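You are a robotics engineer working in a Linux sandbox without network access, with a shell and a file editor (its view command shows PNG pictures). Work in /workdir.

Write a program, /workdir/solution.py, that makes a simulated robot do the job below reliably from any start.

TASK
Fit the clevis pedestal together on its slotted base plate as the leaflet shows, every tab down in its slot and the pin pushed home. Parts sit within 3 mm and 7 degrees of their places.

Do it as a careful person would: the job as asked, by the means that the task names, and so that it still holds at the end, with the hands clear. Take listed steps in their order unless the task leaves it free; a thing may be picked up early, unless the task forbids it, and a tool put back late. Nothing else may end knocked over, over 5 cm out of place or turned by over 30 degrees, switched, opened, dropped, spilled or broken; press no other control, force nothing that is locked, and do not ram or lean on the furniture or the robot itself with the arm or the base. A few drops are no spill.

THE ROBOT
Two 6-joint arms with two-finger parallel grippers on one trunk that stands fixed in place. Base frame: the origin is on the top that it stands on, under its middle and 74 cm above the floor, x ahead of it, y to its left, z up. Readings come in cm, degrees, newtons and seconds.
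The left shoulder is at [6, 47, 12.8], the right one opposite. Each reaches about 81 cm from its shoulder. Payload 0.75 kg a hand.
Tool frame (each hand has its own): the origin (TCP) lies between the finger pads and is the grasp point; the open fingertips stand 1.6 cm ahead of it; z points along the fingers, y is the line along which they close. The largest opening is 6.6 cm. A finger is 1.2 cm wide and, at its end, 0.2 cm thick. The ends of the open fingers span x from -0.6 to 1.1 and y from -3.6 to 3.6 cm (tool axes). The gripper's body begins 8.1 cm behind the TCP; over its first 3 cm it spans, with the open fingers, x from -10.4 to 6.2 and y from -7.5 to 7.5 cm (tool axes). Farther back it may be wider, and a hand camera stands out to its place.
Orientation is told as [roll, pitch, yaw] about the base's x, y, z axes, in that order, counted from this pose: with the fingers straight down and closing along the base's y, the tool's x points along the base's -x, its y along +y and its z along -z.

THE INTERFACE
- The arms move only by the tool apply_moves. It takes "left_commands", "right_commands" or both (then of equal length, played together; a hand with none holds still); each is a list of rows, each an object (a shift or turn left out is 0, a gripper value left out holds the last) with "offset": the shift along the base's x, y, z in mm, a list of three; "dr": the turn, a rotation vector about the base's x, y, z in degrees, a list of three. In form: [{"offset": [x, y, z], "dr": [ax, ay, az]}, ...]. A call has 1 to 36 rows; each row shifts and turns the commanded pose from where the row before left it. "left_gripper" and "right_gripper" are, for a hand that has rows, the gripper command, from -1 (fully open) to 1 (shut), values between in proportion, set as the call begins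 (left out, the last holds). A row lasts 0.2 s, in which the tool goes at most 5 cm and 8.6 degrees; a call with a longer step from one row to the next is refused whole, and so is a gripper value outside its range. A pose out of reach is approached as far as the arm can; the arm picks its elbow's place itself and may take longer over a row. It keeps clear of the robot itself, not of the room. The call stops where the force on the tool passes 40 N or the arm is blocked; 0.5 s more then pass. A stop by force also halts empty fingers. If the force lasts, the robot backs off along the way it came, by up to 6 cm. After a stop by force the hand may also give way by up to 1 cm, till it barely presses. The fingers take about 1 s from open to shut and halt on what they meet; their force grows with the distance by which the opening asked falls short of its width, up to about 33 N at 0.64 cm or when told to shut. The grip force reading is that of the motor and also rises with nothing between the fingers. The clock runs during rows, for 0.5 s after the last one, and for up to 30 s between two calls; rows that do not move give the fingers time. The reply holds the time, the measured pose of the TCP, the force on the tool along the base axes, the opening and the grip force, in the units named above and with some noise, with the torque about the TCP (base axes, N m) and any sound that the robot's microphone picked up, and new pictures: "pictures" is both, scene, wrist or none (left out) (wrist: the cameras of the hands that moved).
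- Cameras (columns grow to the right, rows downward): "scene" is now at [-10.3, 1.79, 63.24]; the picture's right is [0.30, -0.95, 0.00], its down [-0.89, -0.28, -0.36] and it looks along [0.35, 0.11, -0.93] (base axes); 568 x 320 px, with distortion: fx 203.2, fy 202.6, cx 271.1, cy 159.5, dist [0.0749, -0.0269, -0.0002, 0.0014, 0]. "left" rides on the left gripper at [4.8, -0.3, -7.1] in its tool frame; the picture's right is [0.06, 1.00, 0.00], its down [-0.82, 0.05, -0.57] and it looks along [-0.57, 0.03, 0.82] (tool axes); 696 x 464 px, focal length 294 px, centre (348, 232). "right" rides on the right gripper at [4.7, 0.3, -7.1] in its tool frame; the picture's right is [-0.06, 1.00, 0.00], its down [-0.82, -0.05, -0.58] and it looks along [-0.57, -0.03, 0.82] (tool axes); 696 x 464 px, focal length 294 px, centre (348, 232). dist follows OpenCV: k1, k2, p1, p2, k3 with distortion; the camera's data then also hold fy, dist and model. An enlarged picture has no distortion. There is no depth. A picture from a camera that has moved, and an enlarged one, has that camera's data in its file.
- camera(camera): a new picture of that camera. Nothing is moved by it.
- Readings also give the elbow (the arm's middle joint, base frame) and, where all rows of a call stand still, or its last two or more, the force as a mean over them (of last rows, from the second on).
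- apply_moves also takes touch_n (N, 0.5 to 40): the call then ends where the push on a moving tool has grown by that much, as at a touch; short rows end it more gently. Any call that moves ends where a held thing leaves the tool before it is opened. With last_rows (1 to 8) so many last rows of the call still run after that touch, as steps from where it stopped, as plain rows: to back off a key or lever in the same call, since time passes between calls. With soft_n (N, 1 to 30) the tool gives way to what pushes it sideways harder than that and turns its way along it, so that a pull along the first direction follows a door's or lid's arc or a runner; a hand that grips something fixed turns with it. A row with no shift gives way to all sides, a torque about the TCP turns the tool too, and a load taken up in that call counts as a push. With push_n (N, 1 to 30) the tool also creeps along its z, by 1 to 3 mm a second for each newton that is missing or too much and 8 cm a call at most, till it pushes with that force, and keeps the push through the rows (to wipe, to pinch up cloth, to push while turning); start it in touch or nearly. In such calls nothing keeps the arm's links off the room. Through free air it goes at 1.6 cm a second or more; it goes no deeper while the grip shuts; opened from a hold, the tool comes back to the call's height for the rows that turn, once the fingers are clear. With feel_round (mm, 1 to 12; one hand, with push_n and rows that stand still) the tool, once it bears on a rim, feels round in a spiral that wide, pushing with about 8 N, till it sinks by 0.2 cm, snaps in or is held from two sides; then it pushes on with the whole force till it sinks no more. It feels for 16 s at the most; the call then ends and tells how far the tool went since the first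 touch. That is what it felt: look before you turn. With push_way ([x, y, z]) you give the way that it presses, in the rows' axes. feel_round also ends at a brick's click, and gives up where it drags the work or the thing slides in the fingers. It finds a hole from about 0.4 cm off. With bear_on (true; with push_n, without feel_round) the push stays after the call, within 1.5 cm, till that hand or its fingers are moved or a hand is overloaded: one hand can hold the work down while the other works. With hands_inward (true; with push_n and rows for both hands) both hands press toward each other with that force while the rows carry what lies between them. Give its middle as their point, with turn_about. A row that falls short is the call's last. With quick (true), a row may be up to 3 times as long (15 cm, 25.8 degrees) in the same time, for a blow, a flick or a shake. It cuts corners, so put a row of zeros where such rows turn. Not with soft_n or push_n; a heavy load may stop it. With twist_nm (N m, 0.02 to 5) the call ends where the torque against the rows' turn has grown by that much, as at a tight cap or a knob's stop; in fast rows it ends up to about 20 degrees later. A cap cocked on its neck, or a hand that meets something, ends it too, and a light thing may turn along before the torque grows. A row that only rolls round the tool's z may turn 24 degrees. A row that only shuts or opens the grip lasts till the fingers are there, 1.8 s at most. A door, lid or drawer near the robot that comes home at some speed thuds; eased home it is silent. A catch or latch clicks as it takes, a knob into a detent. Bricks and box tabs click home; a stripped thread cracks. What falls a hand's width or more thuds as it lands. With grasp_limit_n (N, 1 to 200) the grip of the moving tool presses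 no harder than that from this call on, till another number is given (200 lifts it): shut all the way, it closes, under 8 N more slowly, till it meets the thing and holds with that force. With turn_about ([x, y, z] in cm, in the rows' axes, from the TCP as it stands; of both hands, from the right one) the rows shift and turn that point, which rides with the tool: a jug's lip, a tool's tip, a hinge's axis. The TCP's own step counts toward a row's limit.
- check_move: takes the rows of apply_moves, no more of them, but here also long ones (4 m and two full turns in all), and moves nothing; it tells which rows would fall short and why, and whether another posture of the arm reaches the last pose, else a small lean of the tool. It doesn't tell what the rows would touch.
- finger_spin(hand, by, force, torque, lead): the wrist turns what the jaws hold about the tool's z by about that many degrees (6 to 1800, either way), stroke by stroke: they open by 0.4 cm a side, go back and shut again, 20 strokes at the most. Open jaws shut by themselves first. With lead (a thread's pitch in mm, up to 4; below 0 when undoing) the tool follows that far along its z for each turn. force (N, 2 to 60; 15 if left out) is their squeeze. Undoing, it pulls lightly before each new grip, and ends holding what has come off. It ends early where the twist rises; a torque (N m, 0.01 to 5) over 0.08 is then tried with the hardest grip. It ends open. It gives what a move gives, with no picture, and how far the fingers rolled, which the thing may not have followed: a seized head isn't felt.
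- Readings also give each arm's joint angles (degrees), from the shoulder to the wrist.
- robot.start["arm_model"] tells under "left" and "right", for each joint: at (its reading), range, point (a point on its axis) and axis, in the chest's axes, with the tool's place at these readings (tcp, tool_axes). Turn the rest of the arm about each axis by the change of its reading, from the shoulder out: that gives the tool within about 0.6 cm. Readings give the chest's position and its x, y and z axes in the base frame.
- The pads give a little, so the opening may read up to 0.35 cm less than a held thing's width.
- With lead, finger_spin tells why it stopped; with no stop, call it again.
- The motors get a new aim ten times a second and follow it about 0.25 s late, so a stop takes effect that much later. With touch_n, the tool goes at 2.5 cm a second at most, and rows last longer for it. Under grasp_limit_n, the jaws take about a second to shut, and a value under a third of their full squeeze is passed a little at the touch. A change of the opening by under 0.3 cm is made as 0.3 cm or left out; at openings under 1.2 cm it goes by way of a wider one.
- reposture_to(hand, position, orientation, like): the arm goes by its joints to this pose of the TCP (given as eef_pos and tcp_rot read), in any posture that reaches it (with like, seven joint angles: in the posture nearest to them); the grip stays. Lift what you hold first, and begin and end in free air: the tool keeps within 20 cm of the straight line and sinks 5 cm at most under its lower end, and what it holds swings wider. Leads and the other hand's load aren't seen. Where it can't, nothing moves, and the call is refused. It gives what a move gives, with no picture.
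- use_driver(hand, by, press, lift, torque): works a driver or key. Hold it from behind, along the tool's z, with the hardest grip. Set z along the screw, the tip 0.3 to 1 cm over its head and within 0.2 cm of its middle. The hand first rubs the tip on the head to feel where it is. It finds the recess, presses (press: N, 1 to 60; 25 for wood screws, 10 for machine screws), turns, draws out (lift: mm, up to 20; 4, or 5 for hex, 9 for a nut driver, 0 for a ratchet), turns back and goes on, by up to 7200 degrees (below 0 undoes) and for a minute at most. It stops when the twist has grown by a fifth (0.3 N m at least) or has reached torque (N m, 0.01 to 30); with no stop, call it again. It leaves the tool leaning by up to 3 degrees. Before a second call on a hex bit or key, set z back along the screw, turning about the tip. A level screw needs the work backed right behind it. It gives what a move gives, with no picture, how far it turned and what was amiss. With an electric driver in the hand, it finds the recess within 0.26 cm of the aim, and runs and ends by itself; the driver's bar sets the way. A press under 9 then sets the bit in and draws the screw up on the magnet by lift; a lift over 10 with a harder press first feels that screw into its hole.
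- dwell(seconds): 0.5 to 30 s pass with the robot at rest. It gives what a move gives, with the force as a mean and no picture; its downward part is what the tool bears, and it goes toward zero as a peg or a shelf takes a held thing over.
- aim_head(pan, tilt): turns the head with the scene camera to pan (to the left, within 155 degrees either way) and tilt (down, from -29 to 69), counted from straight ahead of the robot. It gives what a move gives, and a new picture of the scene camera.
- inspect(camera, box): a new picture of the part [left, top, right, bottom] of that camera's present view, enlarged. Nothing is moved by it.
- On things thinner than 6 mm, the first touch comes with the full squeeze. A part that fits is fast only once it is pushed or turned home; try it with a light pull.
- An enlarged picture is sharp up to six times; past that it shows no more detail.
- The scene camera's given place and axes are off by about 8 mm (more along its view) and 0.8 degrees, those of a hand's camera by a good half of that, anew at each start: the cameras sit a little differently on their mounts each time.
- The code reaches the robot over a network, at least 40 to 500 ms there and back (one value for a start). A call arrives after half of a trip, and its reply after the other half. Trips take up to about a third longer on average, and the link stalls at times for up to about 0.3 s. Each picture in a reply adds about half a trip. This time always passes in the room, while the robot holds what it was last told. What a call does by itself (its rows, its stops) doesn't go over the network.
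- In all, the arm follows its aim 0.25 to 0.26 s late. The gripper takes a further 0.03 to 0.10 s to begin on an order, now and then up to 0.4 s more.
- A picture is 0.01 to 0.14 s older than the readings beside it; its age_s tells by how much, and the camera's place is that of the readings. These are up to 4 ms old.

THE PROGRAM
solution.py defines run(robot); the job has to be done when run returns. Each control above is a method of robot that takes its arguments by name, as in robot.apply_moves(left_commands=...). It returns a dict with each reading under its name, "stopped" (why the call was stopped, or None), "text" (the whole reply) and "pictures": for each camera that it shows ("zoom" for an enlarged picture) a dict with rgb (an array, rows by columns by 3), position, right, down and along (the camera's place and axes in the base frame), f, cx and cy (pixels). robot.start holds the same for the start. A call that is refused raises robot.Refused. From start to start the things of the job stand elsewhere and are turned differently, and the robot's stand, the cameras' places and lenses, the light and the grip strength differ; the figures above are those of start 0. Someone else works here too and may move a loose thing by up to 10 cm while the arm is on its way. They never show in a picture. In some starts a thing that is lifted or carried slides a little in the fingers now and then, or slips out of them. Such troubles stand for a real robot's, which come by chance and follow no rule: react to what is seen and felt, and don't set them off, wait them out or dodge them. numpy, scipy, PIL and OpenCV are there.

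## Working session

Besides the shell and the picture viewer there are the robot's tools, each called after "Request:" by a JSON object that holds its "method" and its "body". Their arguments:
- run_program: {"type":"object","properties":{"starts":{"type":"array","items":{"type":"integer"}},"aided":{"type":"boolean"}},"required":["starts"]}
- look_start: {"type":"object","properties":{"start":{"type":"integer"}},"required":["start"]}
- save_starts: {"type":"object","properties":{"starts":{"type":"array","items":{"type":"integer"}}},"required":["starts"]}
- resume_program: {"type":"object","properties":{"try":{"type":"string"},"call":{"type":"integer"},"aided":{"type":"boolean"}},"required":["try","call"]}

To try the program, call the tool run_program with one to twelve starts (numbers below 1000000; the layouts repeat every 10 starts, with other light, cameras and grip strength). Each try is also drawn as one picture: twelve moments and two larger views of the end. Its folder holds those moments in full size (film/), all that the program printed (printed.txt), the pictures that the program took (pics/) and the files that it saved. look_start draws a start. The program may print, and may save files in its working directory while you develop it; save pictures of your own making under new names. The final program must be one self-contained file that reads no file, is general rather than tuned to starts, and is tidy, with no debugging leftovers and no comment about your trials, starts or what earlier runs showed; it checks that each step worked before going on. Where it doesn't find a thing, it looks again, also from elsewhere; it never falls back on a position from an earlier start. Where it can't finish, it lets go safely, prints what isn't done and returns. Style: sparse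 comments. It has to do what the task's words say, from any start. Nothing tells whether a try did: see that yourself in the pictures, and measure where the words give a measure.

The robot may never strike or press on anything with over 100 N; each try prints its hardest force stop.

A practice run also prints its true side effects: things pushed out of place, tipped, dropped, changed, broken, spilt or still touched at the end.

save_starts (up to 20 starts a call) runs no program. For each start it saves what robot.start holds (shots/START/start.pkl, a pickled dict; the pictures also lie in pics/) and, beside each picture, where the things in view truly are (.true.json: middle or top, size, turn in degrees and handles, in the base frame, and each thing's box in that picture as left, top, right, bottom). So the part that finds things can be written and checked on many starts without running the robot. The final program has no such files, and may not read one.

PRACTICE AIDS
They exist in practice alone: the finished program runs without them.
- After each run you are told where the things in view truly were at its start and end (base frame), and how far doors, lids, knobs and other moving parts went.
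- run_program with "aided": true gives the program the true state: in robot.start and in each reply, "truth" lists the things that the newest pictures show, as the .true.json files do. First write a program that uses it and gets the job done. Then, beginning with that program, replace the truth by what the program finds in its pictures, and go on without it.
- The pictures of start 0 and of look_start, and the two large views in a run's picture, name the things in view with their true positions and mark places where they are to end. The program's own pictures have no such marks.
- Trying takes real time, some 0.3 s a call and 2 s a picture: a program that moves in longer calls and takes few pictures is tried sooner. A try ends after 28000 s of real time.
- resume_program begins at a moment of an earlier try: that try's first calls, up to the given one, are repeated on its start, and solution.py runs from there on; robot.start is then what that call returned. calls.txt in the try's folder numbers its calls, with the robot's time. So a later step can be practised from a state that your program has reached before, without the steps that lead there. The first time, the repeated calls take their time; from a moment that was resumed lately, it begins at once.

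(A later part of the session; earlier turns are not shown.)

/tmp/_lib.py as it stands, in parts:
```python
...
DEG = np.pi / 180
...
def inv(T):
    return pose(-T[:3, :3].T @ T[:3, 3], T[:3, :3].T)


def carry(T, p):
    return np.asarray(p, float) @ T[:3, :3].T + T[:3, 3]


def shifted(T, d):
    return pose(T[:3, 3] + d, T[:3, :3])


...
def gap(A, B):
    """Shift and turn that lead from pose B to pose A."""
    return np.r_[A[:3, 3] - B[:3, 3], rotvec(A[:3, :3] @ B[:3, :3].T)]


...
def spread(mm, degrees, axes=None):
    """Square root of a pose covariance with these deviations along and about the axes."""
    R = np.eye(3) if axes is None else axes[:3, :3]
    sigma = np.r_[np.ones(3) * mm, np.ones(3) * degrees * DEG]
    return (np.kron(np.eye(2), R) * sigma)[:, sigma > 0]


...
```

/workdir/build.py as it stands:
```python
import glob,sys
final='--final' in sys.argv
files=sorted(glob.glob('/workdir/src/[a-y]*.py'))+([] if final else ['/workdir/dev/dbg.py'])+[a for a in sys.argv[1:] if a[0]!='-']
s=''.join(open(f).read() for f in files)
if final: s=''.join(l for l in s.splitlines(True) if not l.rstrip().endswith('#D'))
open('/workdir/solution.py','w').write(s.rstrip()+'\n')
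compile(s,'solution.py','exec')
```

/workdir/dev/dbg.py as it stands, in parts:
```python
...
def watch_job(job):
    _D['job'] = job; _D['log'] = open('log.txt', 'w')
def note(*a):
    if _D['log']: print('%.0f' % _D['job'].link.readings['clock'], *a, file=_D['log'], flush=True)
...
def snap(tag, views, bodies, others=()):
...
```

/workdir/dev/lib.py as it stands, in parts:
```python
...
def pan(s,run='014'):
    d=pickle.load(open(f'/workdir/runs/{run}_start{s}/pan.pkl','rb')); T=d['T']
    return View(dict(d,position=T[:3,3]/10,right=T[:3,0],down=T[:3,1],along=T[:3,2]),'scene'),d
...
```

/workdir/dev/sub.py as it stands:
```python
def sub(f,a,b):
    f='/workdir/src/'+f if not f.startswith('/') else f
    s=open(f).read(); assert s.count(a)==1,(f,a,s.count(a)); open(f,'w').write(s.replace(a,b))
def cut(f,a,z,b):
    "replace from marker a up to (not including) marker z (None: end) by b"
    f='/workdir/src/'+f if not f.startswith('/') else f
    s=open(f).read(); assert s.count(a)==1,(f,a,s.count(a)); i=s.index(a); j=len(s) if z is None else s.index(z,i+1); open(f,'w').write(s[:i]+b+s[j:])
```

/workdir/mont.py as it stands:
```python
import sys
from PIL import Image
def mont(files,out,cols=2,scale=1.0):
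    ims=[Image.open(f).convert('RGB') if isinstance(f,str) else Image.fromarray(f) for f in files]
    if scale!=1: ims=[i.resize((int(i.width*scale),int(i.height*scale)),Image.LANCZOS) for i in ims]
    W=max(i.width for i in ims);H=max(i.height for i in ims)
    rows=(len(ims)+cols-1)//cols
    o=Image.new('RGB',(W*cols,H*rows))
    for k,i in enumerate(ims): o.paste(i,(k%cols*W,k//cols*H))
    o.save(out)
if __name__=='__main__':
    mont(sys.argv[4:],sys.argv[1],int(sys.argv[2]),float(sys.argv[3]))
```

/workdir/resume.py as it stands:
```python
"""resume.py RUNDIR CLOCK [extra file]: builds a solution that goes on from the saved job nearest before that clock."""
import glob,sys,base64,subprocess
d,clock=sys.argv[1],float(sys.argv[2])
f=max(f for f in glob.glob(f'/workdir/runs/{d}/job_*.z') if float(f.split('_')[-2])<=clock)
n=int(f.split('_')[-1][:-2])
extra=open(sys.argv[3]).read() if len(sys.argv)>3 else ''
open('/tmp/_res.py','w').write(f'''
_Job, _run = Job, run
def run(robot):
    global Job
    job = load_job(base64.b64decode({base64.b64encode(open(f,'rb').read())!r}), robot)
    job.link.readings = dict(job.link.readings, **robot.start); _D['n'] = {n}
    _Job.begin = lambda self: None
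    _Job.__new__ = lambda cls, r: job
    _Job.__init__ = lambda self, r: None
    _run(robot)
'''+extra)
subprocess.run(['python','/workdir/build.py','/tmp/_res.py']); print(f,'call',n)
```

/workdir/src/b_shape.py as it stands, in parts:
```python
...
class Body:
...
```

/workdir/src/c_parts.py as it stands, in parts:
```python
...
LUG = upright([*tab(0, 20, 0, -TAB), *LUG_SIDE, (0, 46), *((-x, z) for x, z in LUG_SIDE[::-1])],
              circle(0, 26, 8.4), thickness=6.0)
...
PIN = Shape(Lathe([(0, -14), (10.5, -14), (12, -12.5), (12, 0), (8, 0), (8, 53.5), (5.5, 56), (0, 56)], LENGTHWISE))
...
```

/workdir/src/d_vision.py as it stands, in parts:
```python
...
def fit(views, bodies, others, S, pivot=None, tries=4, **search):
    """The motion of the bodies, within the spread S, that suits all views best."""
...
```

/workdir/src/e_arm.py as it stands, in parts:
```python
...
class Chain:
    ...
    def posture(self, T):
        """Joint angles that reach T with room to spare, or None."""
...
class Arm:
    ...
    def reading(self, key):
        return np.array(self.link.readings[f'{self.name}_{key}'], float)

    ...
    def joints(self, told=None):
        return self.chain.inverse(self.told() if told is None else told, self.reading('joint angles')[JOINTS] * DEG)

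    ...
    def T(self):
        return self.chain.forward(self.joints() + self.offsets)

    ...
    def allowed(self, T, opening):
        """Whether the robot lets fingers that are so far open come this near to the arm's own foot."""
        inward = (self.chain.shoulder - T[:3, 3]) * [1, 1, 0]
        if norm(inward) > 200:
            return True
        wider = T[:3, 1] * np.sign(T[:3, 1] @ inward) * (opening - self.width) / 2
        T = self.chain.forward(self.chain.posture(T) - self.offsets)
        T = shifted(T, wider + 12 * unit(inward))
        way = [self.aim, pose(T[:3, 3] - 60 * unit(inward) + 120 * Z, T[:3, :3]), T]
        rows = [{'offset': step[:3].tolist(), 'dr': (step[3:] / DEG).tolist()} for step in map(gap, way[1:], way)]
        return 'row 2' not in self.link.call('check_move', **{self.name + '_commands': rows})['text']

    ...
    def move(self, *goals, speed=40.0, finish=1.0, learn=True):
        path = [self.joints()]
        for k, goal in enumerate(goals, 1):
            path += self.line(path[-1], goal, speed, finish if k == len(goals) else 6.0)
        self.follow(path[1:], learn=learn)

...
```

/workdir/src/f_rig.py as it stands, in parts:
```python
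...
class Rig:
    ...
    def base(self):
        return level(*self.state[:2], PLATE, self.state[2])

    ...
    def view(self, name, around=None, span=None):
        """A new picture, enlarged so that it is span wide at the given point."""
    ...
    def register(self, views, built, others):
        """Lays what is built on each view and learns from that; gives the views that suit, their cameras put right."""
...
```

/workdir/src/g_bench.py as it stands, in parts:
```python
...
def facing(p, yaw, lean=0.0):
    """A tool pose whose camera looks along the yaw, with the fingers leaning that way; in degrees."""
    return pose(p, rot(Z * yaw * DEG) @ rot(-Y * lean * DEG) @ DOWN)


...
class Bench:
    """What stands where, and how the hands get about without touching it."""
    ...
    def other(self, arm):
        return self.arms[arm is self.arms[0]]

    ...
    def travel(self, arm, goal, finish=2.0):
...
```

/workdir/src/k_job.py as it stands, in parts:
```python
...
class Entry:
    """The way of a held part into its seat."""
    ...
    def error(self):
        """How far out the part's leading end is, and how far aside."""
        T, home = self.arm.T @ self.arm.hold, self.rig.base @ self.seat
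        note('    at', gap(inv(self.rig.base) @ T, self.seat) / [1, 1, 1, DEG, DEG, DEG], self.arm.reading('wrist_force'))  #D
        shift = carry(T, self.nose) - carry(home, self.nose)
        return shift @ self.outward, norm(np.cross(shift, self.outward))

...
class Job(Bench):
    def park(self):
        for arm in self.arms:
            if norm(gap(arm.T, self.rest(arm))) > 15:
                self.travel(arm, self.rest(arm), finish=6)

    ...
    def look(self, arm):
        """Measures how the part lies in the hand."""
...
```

```bash
cd /workdir && grep -v "^[0-9]*     at\|register" runs/020_start3/log.txt | tail -22 | cut -c1-200; echo; grep -v "^[0-9]*     at\|register" runs/020_start5/log.txt | tail -10 | cut -c1-200; echo;  grep -v "^[0-9]*     at\|register" runs/020_start9/log.txt | awk '$1>320' | cut -c1-200
```

```text
273   spot [0.89] 226 [ 1.87 -1.25  1.   -0.13 -0.25  0.34]
275   spot [0.86 0.61] 331 [ 1.31 -1.49 -0.18 -0.04  0.23  0.21]
279   grasp right 21.5 0.0 [ 4.31 -6.15  5.4   1.78  0.92  0.37]
282 TROUBLE the fingers missed the cross web
296 search []
296 == cross web | r tip[33.  0. 15.] at[ 180. -355.   41.] z[-0.14 -0.   -0.99] face0 | r tip[33.  0. 15.] at[187.  45.  37.] z[-0.13  0.02 -0.99] face-7
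315   spot [0.82] 191 [ 0.91 -1.84  0.6  -1.13 -0.37  0.27]
318   spot [0.79 0.78] 291 [ 1.04 -2.15 -0.83 -0.9  -0.33  0.22]
328   grasp right 21.3 0.0 [-8.98  7.81  3.26 -3.89 -5.01 -0.09]
331 TROUBLE the fingers missed the cross web
340 search []
340 == cross web | r tip[33.  0. 15.] at[ 180. -357.   41.] z[-0.13 -0.02 -0.99] face1 | r tip[33.  0. 15.] at[187.  45.  37.] z[-0.13  0.02 -0.99] face-7
359   spot [0.84] 192 [-0.4   0.1   1.71 -0.39 -0.01  0.09]
362   spot [0.82 0.8 ] 297 [-0.34 -0.09  0.81 -0.24 -0.02  0.06]
371   grasp right 20.7 0.0 [-9.11  6.31  1.81 -3.74 -4.91  0.37]
374 TROUBLE the fingers missed the cross web
383 search []
383 == cross web | r tip[33.  0. 15.] at[ 180. -357.   42.] z[-0.13 -0.02 -0.99] face1 | r tip[33.  0. 15.] at[187.  45.  37.] z[-0.13  0.02 -0.99] face-7
403   spot [0.8] 192 [ 0.27  0.31  0.91 -0.13  0.01  0.03]
406   spot [0.79 0.8 ] 297 [ 0.34  0.11  0.06 -0.   -0.06  0.01]
415   grasp right 21.3 0.0 [-9.28  6.24  1.77 -3.66 -5.3  -0.1 ]
418 TROUBLE the fingers missed the cross web

373   spot [0.86] 179 [-0.03  0.28  0.67 -0.13 -0.07  0.06]
376   spot [0.84 0.88] 280 [ 0.06  0.04 -0.59  0.    0.    0.01]
383   grasp right 21.3 0.0 [-7.66  4.41  0.54 -1.28 -2.13  0.01]
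386 TROUBLE the fingers missed the cross web
394 search []
394 == cross web | r tip[33.  0. 15.] at[ 180. -361.   42.] z[-0.13 -0.   -0.99] face1 | r tip[33.  0. 15.] at[119.  65.  37.] z[ 0.13 -0.02 -0.99] face173
414   spot [0.85] 178 [-0.05  0.24  1.13 -0.18 -0.02  0.1 ]
417   spot [0.82 0.86] 279 [ 0.09 -0.04 -0.29 -0.03  0.    0.05]
424   grasp right 21.3 0.0 [-6.94  5.02 -0.74 -1.27 -2.03 -0.29]
427 TROUBLE the fingers missed the cross web

322   grasp right 4.4 32.5 [ 0.67 -0.09  0.29  0.21  0.06  0.5 ]
334   look [0.88 0.81] 419 [ 0.55  0.57 -0.16  0.13  0.12  0.2 ] base [180.91  -9.72  76.31]
364   examine [0.92 0.87] 379 off 0.14 askew 0.1 [-0.04 -0.11 -0.1 ]
364 == end gusset | l tip[ 5.  0. 12.] at[107. 178.  40.] z[ 0.26  0.   -0.97] face0 | l tip[ 5.  0. 12.] at[199.  63.  34.] z[-0.06 -0.25 -0.97] face-104
386   spot [0.94] 162 [ 0.53 -0.42  1.6   0.23 -0.36  0.2 ]
389   spot [0.95 0.69] 262 [ 0.5  -0.41  1.7   0.3  -0.45  0.25]
395   grasp left 4.0 32.9 [-0.32  0.23 -0.27 -0.12 -0.13 -0.09]
406   look [0.83 0.82] 178 [ 1.82 -0.25  0.93 -0.14  1.23  0.07] base [180.06 -10.05  76.16]
420   examine [0.92 0.82] 106 off 0.22 askew 0.2 [-0.2  -0.16  0.01]
420 == end gusset | l tip[ 5.  0. 12.] at[106. 223.  40.] z[-0.  0. -1.] face-179 | l tip[ 5.  0. 12.] at[162. -84.  34.] z[ 0.  0. -1.] face-104
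432   spot [0.94] 126 [-0.04  0.28  0.57  0.25  0.29  0.01]
436   spot [0.91 0.8 ] 201 [0.06 0.13 1.34 0.36 0.28 0.16]
442   grasp left 4.0 32.8 [-0.41 -0.1  -0.35  0.15  0.08  0.32]
452   look [0.86 0.91] 180 [ 0.61 -0.97  0.69 -0.36 -0.26  0.07] base [179.51 -11.11  76.  ]
468   examine [0.89 0.85] 161 off 0.42 askew 0.5 [-0.32  0.28 -0.06]
468 == threaded boss | l tip[0. 0. 4.] at[305. 175.  26.] z[-0.  0. -1.] face-53 | l tip[0. 0. 4.] at[152.  74.  26.] z[ 0.  0. -1.] face-74
480   spot [0.93] 224 [-2.36 -0.11 -1.16 -0.07 -0.02 -0.29]
483   spot [0.86 0.83] 408 [-2.32 -0.2  -1.25  0.05 -0.19 -1.12]
489   grasp left 20.5 33.1 [ 0.18 -0.07 -0.02  0.    0.19 -0.04]
496   look [0.8  0.74] 239 [-0.24  0.22 -0.75  0.14  0.52 -0.  ] base [179.62 -10.76  76.08]
512   examine [0.76 0.9 ] 220 off 0.33 askew 0.3 [-0.23 -0.26  0.07]
512 == threaded boss | l tip[0. 0. 4.] at[351. 183.  26.] z[-0. -0. -1.] face-37 | l tip[0. 0. 4.] at[243.  51.  26.] z[ 0.  0. -1.] face-134
521   spot [0.88] 214 [-1.32  0.44 -1.01  0.21 -0.52  0.28]
524   spot [0.84 0.32] 282 [-1.07  0.46 -1.69  0.12 -0.46 -0.32]
524 TROUBLE the threaded boss is not where it was
533 search ['threaded boss']
533 == threaded boss | l tip[0. 0. 4.] at[350. 183.  26.] z[-0. -0. -1.] face-45 | l tip[0. 0. 4.] at[243.  52.  26.] z[ 0.  0. -1.] face-134
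548   spot [0.9] 219 [-1.26 -0.08 -1.41 -0.04 -0.14 -0.36]
552   spot [0.82 0.89] 413 [-1.25  0.26 -0.56  0.1  -0.2   2.01]
561   grasp left 20.7 33.4 [-0.29 -0.    0.44 -0.   -0.14 -0.03]
570   look [0.82 0.83] 241 [-0.85 -0.6   0.02 -0.19  0.5   0.23] base [179.27 -10.78  76.06]
586   examine [0.76 0.87] 243 off 0.48 askew 0.2 [-0.38 -0.31 -0.01]
586 == threaded boss | l tip[0. 0. 4.] at[279. 270.  26.] z[-0. -0. -1.] face-45 | l tip[0. 0. 4.] at[113. -78.  26.] z[ 0.  0. -1.] face-104
599   spot [0.9] 219 [-2.44  0.09 -1.23 -0.03 -0.22  0.38]
602   spot [0.89 0.9 ] 432 [-2.44  0.1  -1.19  0.03 -0.28  0.62]
608   grasp left 20.7 33.0 [-0.02  0.57  0.18  0.16 -0.02 -0.21]
618   look [0.79 0.79] 253 [-0.63 -0.64 -1.95 -0.18 -0.02 -0.28] base [179.57 -10.75  75.92]
636   examine [0.75 0.9 ] 256 off 0.51 askew 0.2 [-0.4  -0.33 -0.03]
636 == threaded boss | l tip[1. 0. 5.] at[289. 407.  26.] z[ 0.25 -0.07 -0.97] face-15 | l tip[1. 0. 5.] at[207. -98.  27.] z[ 0.13 -0.22 -0.97] face-59
650   spot [0.86] 197 [-3.8   0.05 -1.84  0.48  0.18  0.91]
654   spot [0.85 0.29] 258 [-3.6   0.09 -2.14  0.43  0.11  1.62]
654 TROUBLE the threaded boss is not where it was
664 search ['threaded boss']
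664 == threaded boss | l tip[-1.  0.  5.] at[287. 407.  26.] z[ 0.24 -0.1  -0.97] face-23 | l tip[-1.  0.  5.] at[207. -97.  27.] z[ 0.13 -0.22 -0.97] face-59
680   spot [0.88] 202 [-2.87 -0.99 -2.41  0.67  0.13  0.08]
683   spot [0.83 0.83] 374 [-2.87 -1.05 -2.32  0.53  0.15 -3.58]
690   grasp left 20.5 32.3 [ 0.16 -0.38  0.39  0.21  0.05  0.01]
701   look [0.81 0.83] 236 [ 0.65  0.12 -0.49  0.11  0.07  0.18] base [178.61 -10.51  76.  ]
720   examine [0.86 0.92] 240 off 0.14 askew 0.1 [-0.06 -0.12 -0.03]
720 == top plate | l tip[11.  0.  6.] at[203. 204.  31.] z[ 0. -0. -1.] face-90 | l tip[11.  0.  6.] at[175. -24.  69.] z[-0.  0. -1.] face-104
733   spot [0.87] 462 [-2.35  0.59 -0.67  0.17  0.25 -0.02]
736   spot [0.87 0.9 ] 946 [-2.29  0.69 -0.46  0.19  0.02 -0.01]
743   grasp left 55.9 33.5 [ 0.45  0.11  0.88  0.02 -0.08  0.01]
750   look [0.86 0.89] 944 [ 0.48 -0.54  0.1   0.07  0.26  0.09] base [179.19 -10.36  75.98]
764   examine [0.83 0.88] 739 off 0.45 askew 0.1 [-0.3  -0.33  0.  ]
764 == clevis lug | l tip[ 0.  0. 27.] at[115. 269.  55.] z[ 0. -0. -1.] face1 | l tip[ 0.  0. 27.] at[185.   1. 105.] z[ 0.  0. -1.] face-14
777   spot [0.91] 167 [-1.75  0.11  0.25  0.38 -0.26 -0.08]
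780   spot [0.89 0.75] 265 [-1.85  0.08  0.    0.23  0.17 -0.24]
787   grasp left 5.5 32.8 [-0.03 -0.41 -0.86 -0.04 -0.08  0.01]
794   look [0.77 0.87] 251 [-0.29  0.56  0.14  1.33 -0.31  0.37] base [179.48 -11.26  75.96]
807   examine [0.8  0.87] 269 off 0.41 askew 0.1 [-0.37 -0.1   0.01]
807 == clevis lug | l tip[ 0.  0. 27.] at[115. 314.  54.] z[ 0.  0. -1.] face1 | l tip[ 0.  0. 27.] at[179. -25. 105.] z[ 0.  0. -1.] face-14
816   spot [0.92] 168 [-1.76 -0.49  0.18  0.08 -0.21 -0.1 ]
820   spot [0.91 0.73] 266 [-1.92 -0.58  0.55  0.13 -0.18 -0.01]
826   grasp left 5.5 33.2 [0.01 0.44 0.05 0.08 0.23 0.08]
836   look [0.7 0.8] 232 [0.71 0.51 1.   0.09 0.04 0.46] base [179.41 -11.75  75.96]
857   examine [0.87 0.86] 270 off 0.25 askew 0.6 [ 0.18 -0.28 -0.03]
857 == clevis pin | l tip[-8.  0.  5.] at[202. 313.  33.] z[ 0.01 -0.13 -0.99] face-87 | l tip[-8.  0.  5.] at[169. -43.  99.] z[ 0.22 -0.19 -0.96] face-106
870   spot [0.91] 135 [-2.22 -0.25 -1.65  0.19 -0.04 -2.35]
874   spot [0.9  0.89] 270 [-2.32 -0.4  -1.89 -0.03  0.11 -2.35]
880   grasp left 23.0 33.2 [ 0.25 -0.47  0.57 -0.   -0.02  0.51]
890   look [0.85 0.79] 218 [ 0.52  0.04 -1.61 -1.4   0.05  0.51] base [180.44 -10.7   75.99]
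910   look [0.83 0.83] 230 [-0.75 -0.51 -0.5  -0.61 -0.31  0.19] base [180.49 -10.48  76.  ]
931   examine [0.46 0.11] 53 off 4.43 askew 2.1 [-4.36 -0.17  0.2 ]
931 TROUBLE the clevis pin did not stay in its seat
943 search ['clevis pin']
943 TROUBLE no clevis pin is to be seen
950 search ['clevis pin']
950 TROUBLE no clevis pin is to be seen
957 search ['clevis pin']
957 TROUBLE no clevis pin is to be seen
```

```bash
cd /workdir && grep -v "register" runs/020_start9/log.txt | awk '$1>885 && $1<935' | cut -c1-200; python mont.py /tmp/m.png 1 0.9 runs/020_start9/d0524_spot.jpg runs/020_start9/d0910_look.jpg runs/020_start9/d0931_examine.jpg
```

```text
890   look [0.85 0.79] 218 [ 0.52  0.04 -1.61 -1.4   0.05  0.51] base [180.44 -10.7   75.99]
894     at [-65.55  -0.93  -7.89   0.23  -0.82  -0.18] [-0.2 -8.  -0.4]
896     at [-63.56  -0.64  -0.79   0.4   -0.13   0.4 ] [ 0.5 -6.5 -2.2]
897     at [-59.36  -1.25  -0.19  -0.09  -0.23  -0.1 ] [-0.2 -7.9 -1.1]
899     at [-59.65  -0.2   -0.43   0.1    0.07   0.29] [ 0.9 -6.9 -0.8]
901     at [-52.89   0.1    1.01   0.09  -0.01  -0.18] [ 1.1 -6.8 -1.8]
906     at [-28.77   2.74   3.73  -0.26   0.8   -0.28] [ 0.7 -6.7 -0.9]
906     at [-28.77   2.74   3.73  -0.26   0.8   -0.28] [ 0.7 -6.7 -0.9]
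910   look [0.83 0.83] 230 [-0.75 -0.51 -0.5  -0.61 -0.31  0.19] base [180.49 -10.48  76.  ]
914     at [-66.44   0.18   0.11  -0.03   0.16  -0.15] [-1.1  6.7 -2.2]
915     at [-64.98  -0.1   -0.34   0.17  -0.03  -0.09] [ 1.3 -8.3 -0.4]
917     at [-60.68   0.19  -0.14   0.07  -0.03  -0.14] [ 0.7 -7.8 -0.4]
920     at [-51.83   0.21   0.66   0.06   0.08   0.01] [ 0.4 -6.9 -1.3]
924     at [-25.41  -0.12   1.13   0.03   0.1    0.24] [ 0.1 -6.2 -1.2]
927     at [-7.63 -0.23  1.45 -0.39  0.11 -0.02] [ 0.4 -5.1 -1.9]
931   examine [0.46 0.11] 53 off 4.43 askew 2.1 [-4.36 -0.17  0.2 ]
931 TROUBLE the clevis pin did not stay in its seat
```

View /tmp/m.png

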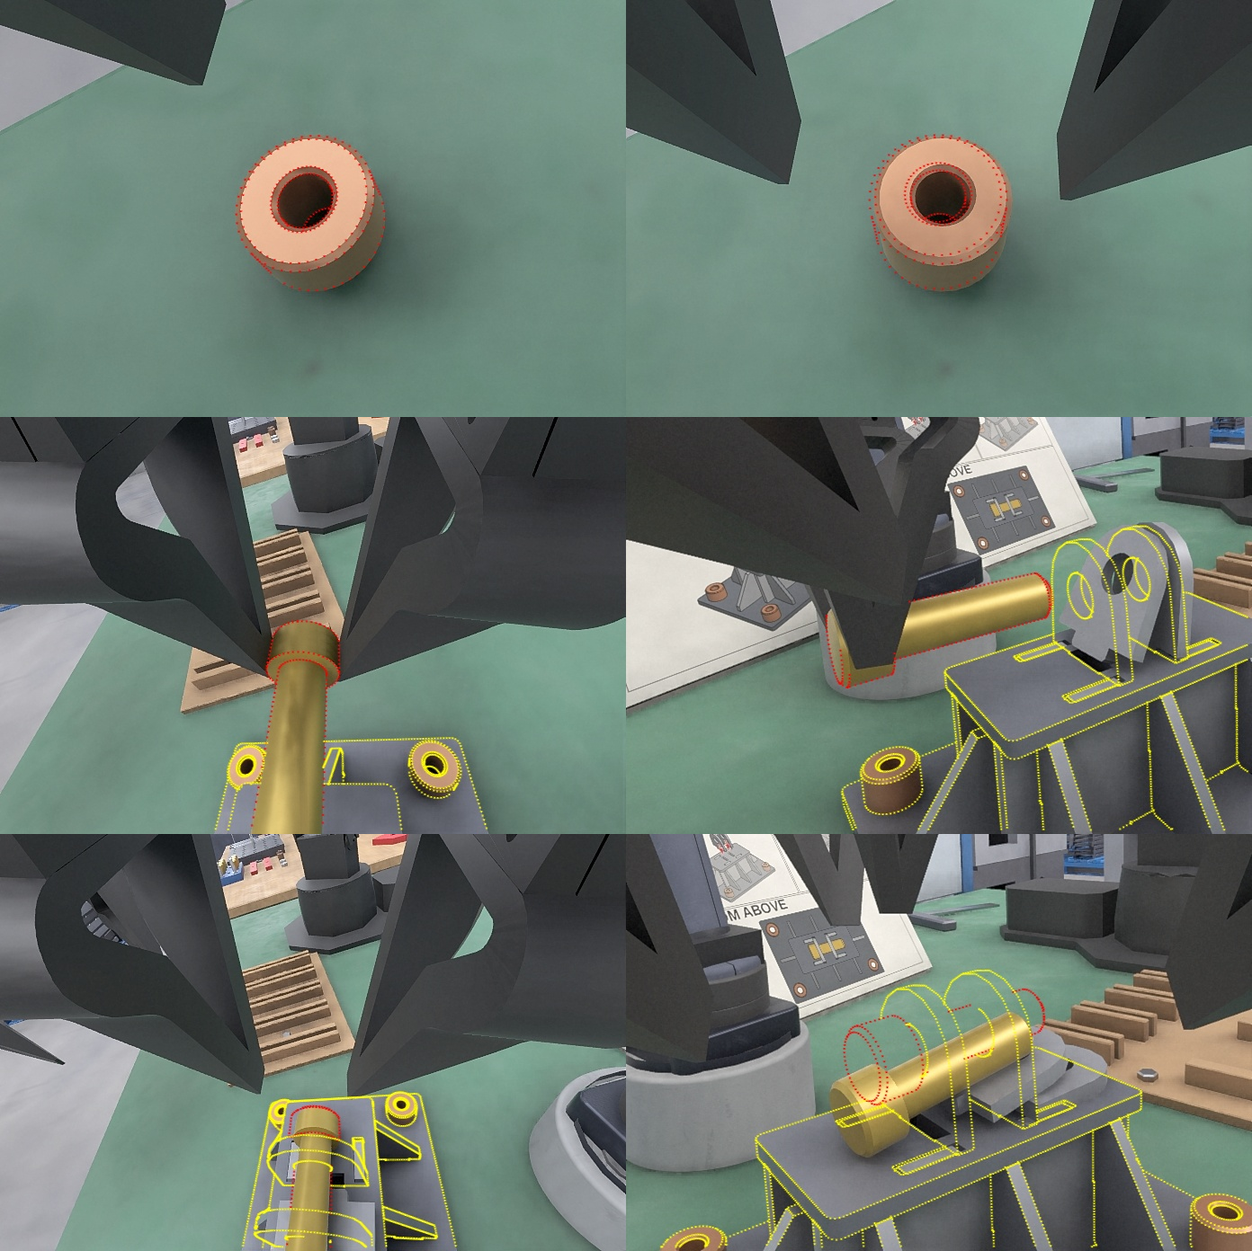

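```bash
cd /workdir && grep "==" runs/020_start3/log.txt | sed -n 5,6p | cut -c1-200;  grep "==\|grasp" runs/020_start5/log.txt | sed -n 9,12p | cut -c1-200; python - <<'E'
exec(open('/workdir/dev/lib.py').read())
v,d=pan(3); r=type('F',(),{'start':d['start']})(); b=Bench(r); L,R=b.arms
print(R.chain.limits.T/DEG)
for p,l in(((140,-355,60),0),((180,-355,41),-8),((173,-355,41),0),((140,-310,60),0)):
    print(p,R.chain.posture(facing(p,0,l))/DEG)
E
cat > dev/x_al.py <<'E'
def run(robot):
    job=Job(robot); watch_job(job); L,R=job.arms
    job.park()
    def go(A,T):
        A.move(T,speed=8); g=gap(A.T,T)/[1,1,1,DEG,DEG,DEG]
        note(T[:3,3],g,A.joints()/DEG,A.reading('wrist_force'),job.link.readings['text'].split('head pan')[1][20:].strip())
    R.opening=21
    R.move(facing((180,-355,130),0,-8))
    for z in (110,100,90): go(R,facing((180,-355,z),0,-8))
    R.move(facing((226,-470,130),-44,-8))
    for z in (100,80,70,60,50,45,40,35): go(R,facing((226,-470,z),-44,-8))
    for l in (-15,-22,0,8): go(R,facing((226,-470,40),-44,l))
    for x in (236,246): go(R,facing((x,-470,40),-44,0))
    R.move(facing((226,-470,62),-54,0))
    for x in (216,210,205,200,195): go(R,facing((x,-470,62),-54,0))
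    R.move(facing((250,-470,130),-44,0))
E
python build.py dev/x_al.py
```

```text
253 == cross web | r tip[ 2.  0. 33.] at[ 140. -354.   60.] z[-0.  0. -1.] face-180 | r tip[ 2.  0. 33.] at[150.  50.  55.] z[ 0.  0. -1.] face-7
296 == cross web | r tip[33.  0. 15.] at[ 180. -355.   41.] z[-0.14 -0.   -0.99] face0 | r tip[33.  0. 15.] at[187.  45.  37.] z[-0.13  0.02 -0.99] face-7
271 == cross web | r tip[ 2.  0. 33.] at[ 138. -361.   61.] z[-0.13  0.   -0.99] face-180 | r tip[ 2.  0. 33.] at[159.  60.  55.] z[ 0.13 -0.02 -0.99] face-7
298   grasp right 21.0 0.1 [0.52 1.33 7.83 0.41 0.66 0.35]
315 == cross web | r tip[33.  0. 15.] at[ 178. -361.   41.] z[-0.14  0.   -0.99] face1 | r tip[33.  0. 15.] at[119.  65.  37.] z[ 0.13 -0.02 -0.99] face173
343   grasp right 20.6 0.1 [-7.1   5.28  0.81 -1.27 -1.84  0.01]
[[-175. -104.    2. -175. -105. -175.]
 [ 175.   70.  178.  175.  126.  175.]]
(140, -355, 60) [ 55.22 -34.23 154.21   0.05  60.04  55.16]
(180, -355, 41) [ 37.93 -19.29 149.12   5.91  56.67  34.36]
(173, -355, 41) [ 45.55 -25.56 153.32   0.04  52.27  45.48]
(140, -310, 60) [ 63.46 -24.61 148.19   0.05  56.44  63.39]
```

Request:
{"method": "run_program", "body": {"starts": [3], "aided": true}}

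```text
start 3: the program ran to its end; ended at 59 s after 30 calls; force stops 0; side effects: none; picture: runs/021_start3/film.png
truly, at the start (base frame, cm): slotted base plate middle [14.4, 0.1, 0.3], turned 82.0 degrees; long web middle [14.0, -18.0, 3.7], turned -180.0 degrees; end gusset middle [6.0, 17.7, 3.1], turned 180.0 degrees; clevis lug middle [6.0, 26.8, 3.2], turned -180.0 degrees; long web middle [14.0, -22.5, 3.7], turned -180.0 degrees; end gusset middle [6.0, 22.2, 3.1], turned 180.0 degrees; clevis lug middle [6.0, 31.3, 3.2], turned -180.0 degrees; cross web middle [14.0, -27.0, 3.4], turned -180.0 degrees; cross web middle [14.0, -31.5, 3.4], turned -180.0 degrees; cross web middle [14.0, -36.0, 3.4], turned -180.0 degrees; threaded boss middle [24.8, 14.4, 1.0], turned 91.0 degrees; threaded boss middle [28.2, 21.5, 1.0], turned 101.0 degrees; threaded boss middle [28.6, 26.0, 1.0], turned 109.0 degrees; threaded boss middle [31.3, 31.8, 1.0], turned 77.0 degrees; top plate middle [14.6, 21.9, 2.1], turned 92.0 degrees; clevis pin middle [15.0, 34.0, 2.2], turned 90.0 degrees
truly, at the end (base frame, cm): slotted base plate middle [14.4, 0.1, 0.3], turned 82.0 degrees; long web middle [14.0, -18.0, 3.7], turned -180.0 degrees; end gusset middle [6.0, 17.7, 3.1], turned 180.0 degrees; clevis lug middle [6.0, 26.8, 3.2], turned -180.0 degrees; long web middle [14.0, -22.5, 3.7], turned -180.0 degrees; end gusset middle [6.0, 22.2, 3.1], turned 180.0 degrees; clevis lug middle [6.0, 31.3, 3.2], turned -180.0 degrees; cross web middle [14.0, -27.0, 3.4], turned -180.0 degrees; cross web middle [14.0, -31.5, 3.4], turned -180.0 degrees; cross web middle [14.0, -36.0, 3.4], turned -180.0 degrees; threaded boss middle [24.8, 14.4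, 1.0], turned 91.0 degrees; threaded boss middle [28.2, 21.5, 1.0], turned 101.0 degrees; threaded boss middle [28.6, 26.0, 1.0], turned 109.0 degrees; threaded boss middle [31.3, 31.8, 1.0], turned 77.0 degrees; top plate middle [14.6, 21.9, 2.1], turned 92.0 degrees; clevis pin middle [15.0, 34.0, 2.2], turned 90.0 degrees
```

```bash
cd /workdir && cat runs/021_start3/log.txt | cut -c1-330
```

```text
13 [ 180. -355.  110.] [ 0.1 -0.4 -1.1  0.   0.3 -0.2] [ 37.6  -28.22 140.57   5.31  74.33  36.03] [-1.1  0.7  1.5] ]
15 [ 180. -355.  100.] [ 0.   -1.1   0.1  -0.2  -0.    0.33] [ 37.87 -27.55 141.91   4.98  72.22  35.72] [ 1.  -0.1  1.9] ]
16 [ 180. -355.   90.] [-0.2   0.1   0.2  -0.4   0.   -0.14] [ 38.31 -26.29 143.13   5.    69.79  36.44] [0.1 1.  2.1] ]
22 [ 226. -470.  100.] [-0.2  -2.5  -0.1   0.07  0.07 -0.4 ] [ -6.75 -27.53 141.95   5.22  72.12  35.72] [1.7 1.1 0.7] ]
24 [ 226. -470.   80.] [-0.   -0.3   0.5  -0.    0.14 -0.19] [ -5.96 -25.27 144.52   5.37  67.32  35.83] [ 0.7 -0.7  1.2] ]
25 [ 226. -470.   70.] [ 1.   -0.4  -0.2  -0.14  0.14 -0.27] [ -5.82 -23.66 145.7    5.37  64.48  35.83] [-0.3 -0.7  1. ] ]
27 [ 226. -470.   60.] [-0.4   0.2   0.1   0.07 -0.35 -0.14] [ -5.95 -22.92 147.35   5.77  61.69  35.12] [0.9 0.2 1.5] ]
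28 [ 226. -470.   50.] [ 0.7  -0.4  -0.7  -0.07 -0.21 -0.11] [ -5.93 -20.84 148.31   5.76  58.78  34.88] [0.7 0.2 1.9] ]
30 [ 226. -470.   45.] [ 0.2  -0.   -0.1  -0.07 -0.21 -0.01] [ -5.81 -20.2  148.87   5.83  57.58  34.75] [ 0.5 -0.3  3. ] ]
31 [ 226. -470.   40.] [-0.7  -0.1   0.9  -0.14 -0.14  0.  ] [ -5.79 -19.64 149.4    5.81  56.55  34.7 ] [0.6 0.1 1.3] ]
32 [ 226. -470.   35.] [-0.4   0.9  -0.2   0.28  0.43  0.11] [ -5.83 -17.96 149.64   6.31  55.28  34.11] [0.  0.7 1.5] ]
34 [ 226. -470.   40.] [ 2.3   0.2   0.7  -0.14 -0.01  0.33] [ -9.61 -14.04 145.82   9.42  61.07  28.54] [-2.1  1.6  0.8] ]
37 [ 226. -470.   40.] [-0.4   0.6  -0.3  -0.13  0.13  0.17] [-12.95  -9.26 143.39  12.05  65.59  23.97] [-2.7  0.8  0.1] ]
41 [ 226. -470.   40.] [ 0.3  -0.5   0.2   0.08 -0.35  0.4 ] [ -0.2  -24.52 152.8    0.15  51.4   43.27] [ 2.3 -1.   0.5] ]
43 [ 226. -470.   40.] [-0.1   0.3   1.3  -0.07 -0.07  0.1 ] [  7.82 -28.82 155.84  -8.47  48.28  57.07] [ 2.3 -0.4  0.5] ]
46 [ 236. -470.   40.] [-1.4   0.4  -1.1  -0.    0.28 -0.5 ] [  0.2  -21.85 151.17   0.04  50.99  44.63] [-3.5  0.9  0. ] ]
48 [ 246. -470.   40.] [ 0.6  -0.7  -1.1   0.07  0.07 -0.2 ] [ -0.23 -19.38 149.23   0.13  50.25  43.85] [-2.8  0.1 -0.2] ]
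51 [ 216. -470.   62.] [ 0.4   0.7   0.4   0.14 -0.02  0.1 ] [  0.15 -30.42 151.49   0.21  58.93  53.9 ] [2.3 0.  0.1] ]
53 [ 210. -470.   62.] [ 0.7   0.    0.    0.04 -0.22 -0.1 ] [  0.03 -31.98 152.51   0.09  59.28  54.04] [2.  1.1 0.6] ]
54 [ 205. -470.   62.] [-0.4   0.3   0.9   0.02  0.14 -0.1 ] [  0.16 -33.38 153.1    0.07  60.44  54.19] [2.  0.5 0.2] ]
56 [ 200. -470.   62.] [ 0.7  -0.3   0.2  -0.06  0.08  0.  ] [  0.04 -34.37 153.8   -0.02  60.67  54.01] [2.6 0.7 0.7] ]
57 [ 195. -470.   62.] [ 5.6  -0.3   0.1  -0.06  0.08 -0.  ] [  0.04 -34.38 153.83  -0.02  60.66  54.01] [ 2.7  0.8 -0.7] ]
```

```bash
cd /workdir && cat > /tmp/e.py <<'E'
exec(open('/workdir/dev/sub.py').read())
sub('e_arm.py',"return 'row 2' not in self.link","return 'no clear posture' not in self.link")
E
python /tmp/e.py
cat > dev/x_pin.py <<'E'
def lugs(job, tag):
    arm = next(a for a in job.arms if a.load) if any(a.load for a in job.arms) else job.arms[0]
    ls = [p for p in job.built[1:] if p.shape is LUG]
    mid = carry(job.rig.base, (-15, 0, 72))
    v = job.rig.view(job.other(arm).name, mid, 150)
    v = job.rig.register([v], [b for b in job.built if b not in ls], job.loose)[0]
    fixed = [Body(b.shape, job.rig.base @ b.T) for b in job.built if b not in ls]
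    bs = [Body(LUG, job.rig.base @ p.T) for p in sorted(ls, key=lambda p: p.at[0])]
    pin = Body(PIN, arm.T @ arm.hold)
    out = []
    for b in bs:
        f = fit([v], [b], fixed + bs + [pin], spread((0.5, 0.3, 1), (1, 6, 1), job.rig.base)); T0 = b.T; b.T = f.move @ b.T
        g = gap(inv(job.rig.base) @ b.T, inv(job.rig.base) @ T0); out.append('%.2f up %.1f tilt %.1f' % (f.share, g[2], g[4] / DEG))
    f = fit([v], [pin], fixed + bs, spread((1, .3, 1), (0, 2, .5), job.rig.base)); pin.T = f.move @ pin.T
    note('   LUGS', *out, '| pin %.2f' % f.share, carry(inv(job.rig.base) @ pin.T, (56, 0, 0)) - (0, 0, 82), carry(inv(job.rig.base) @ pin.T, (0, 0, 0)) - (0, 0, 82))
    if tag: snap(tag, [v], [pin] + bs, fixed)
    return max(abs(float(o.split()[-1])) for o in out)
def insert(self, arm, seat):
    entry = Entry(self.rig, arm, seat)
    self.travel(arm, entry.at(72))
    for dy, dz in ((0, -0.3), (0, -1), (0.8, -0.3), (0, -1.8), (-1.5, -0.3), (0, 0.7)):
        note('TRIAL', dy, dz)
        self.look(arm)
        at = lambda out: shifted(entry.at(out), self.rig.base[:3, :3] @ (0, dy, dz))
        for out in (68, 65, 62, 60, 58, 56, 54, 52, 49, 45, 41, 37, 33, 30, 28, 26, 23, 18, 12):
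            arm.move(at(out), speed=1.5, finish=1, learn=out > 55); entry.error()
            if out < 59 and lugs(self, 'pin' if out in (52, 26, 12) else None) > 9: break
        for o in np.r_[np.arange(out + 6, 62, 6), 66, 74]:
            arm.move(at(o), speed=2, learn=o > 60); entry.error()
        if lugs(self, 'after') > 3: break
    raise SystemError('done')
Job.insert = insert
E
python resume.py 020_start9 860 dev/x_pin.py; grep -n " 85[5-9]\.. s" runs/020_start9/calls.txt
```

```text
/workdir/runs/020_start9/job_0857_478.z call 478
476:476 856.6 s apply_moves
477:477 856.9 s camera
478:478 857.2 s inspect
479:479 858.2 s check_move
480:480 858.5 s check_move
481:481 858.8 s check_move
482:482 859.1 s check_move
483:483 859.4 s check_move
484:484 859.7 s check_move
```

Request:
{"method": "resume_program", "body": {"try": "020_start9", "call": 478, "aided": true}}

```text
start 9: the program crashed; ended at 1242 s after 293 calls; force stops 0; side effects: ped pin is still touched; picture: runs/022_start9/film.png
truly, at the start (base frame, cm): slotted base plate middle [17.5, -1.3, 0.3], turned 76.0 degrees; long web middle [19.0, -18.0, 3.7], turned -180.0 degrees; end gusset middle [11.0, 17.7, 3.1], turned 180.0 degrees; clevis lug middle [11.0, 26.8, 3.2], turned -180.0 degrees; long web middle [19.0, -22.5, 3.7], turned -180.0 degrees; end gusset middle [11.0, 22.2, 3.1], turned 180.0 degrees; clevis lug middle [11.0, 31.3, 3.2], turned -180.0 degrees; cross web middle [19.0, -27.0, 3.4], turned -180.0 degrees; cross web middle [19.0, -31.5, 3.4], turned -180.0 degrees; cross web middle [19.0, -36.0, 3.4], turned -180.0 degrees; threaded boss middle [30.0, 17.4, 1.0], turned 71.0 degrees; threaded boss middle [34.5, 18.1, 1.0], turned 130.0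 degrees; threaded boss middle [27.4, 26.9, 1.0], turned 85.0 degrees; threaded boss middle [28.8, 40.4, 1.0], turned 53.0 degrees; top plate middle [20.0, 21.5, 2.1], turned 90.0 degrees; clevis pin middle [20.0, 34.0, 2.2], turned 90.0 degrees
truly, at the end (base frame, cm): slotted base plate middle [17.5, -1.3, 0.3], turned 76.0 degrees; long web middle [15.7, -0.8, 3.1], turned -104.0 degrees; end gusset middle [19.2, 5.3, 2.5], turned 76.0 degrees; clevis lug middle [17.8, 0.0, 8.2], turned 166.0 degrees; long web middle [19.2, -1.7, 3.1], turned -104.0 degrees; end gusset middle [15.8, -7.9, 2.5], turned -105.0 degrees; clevis lug middle [17.2, -2.5, 8.2], turned 166.0 degrees; cross web middle [16.4, -5.6, 2.8], turned -14.0 degrees; cross web middle [17.5, -1.3, 2.8], turned -14.0 degrees; cross web middle [18.6, 3.1, 2.8], turned -14.0 degrees; threaded boss middle [14.8, 7.5, 1.1], turned 51.0 degrees; threaded boss middle [24.1, 5.0, 1.1], turned 39.0 degrees; threaded boss middle [10.9, -7.7, 1.1], turned 25.0 degrees; threaded boss middle [20.2, -10.0, 1.1], turned 20.0 degrees; top plate middle [17.5, -1.2, 5.9], turned 76.0 degrees; clevis pin middle [15.8, -7.9, 8.9], turned 75.0 degrees
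Traceback (most recent call last):
  File "solution.py", line 1945, in run
    _run(robot)
    ~~~~^^^^^^^
  File "solution.py", line 1868, in run
    job.work()
    ~~~~~~~~^^
  File "solution.py", line 1849, in work
    self.fit_one(kind)
    ~~~~~~~~~~~~^^^^^^
  File "solution.py", line 1830, in fit_one
    if not self.insert(arm, goal):
           ~~~~~~~~~~~^^^^^^^^^^^
  File "solution.py", line 1976, in insert
    raise SystemError('done')
SystemError: done
```

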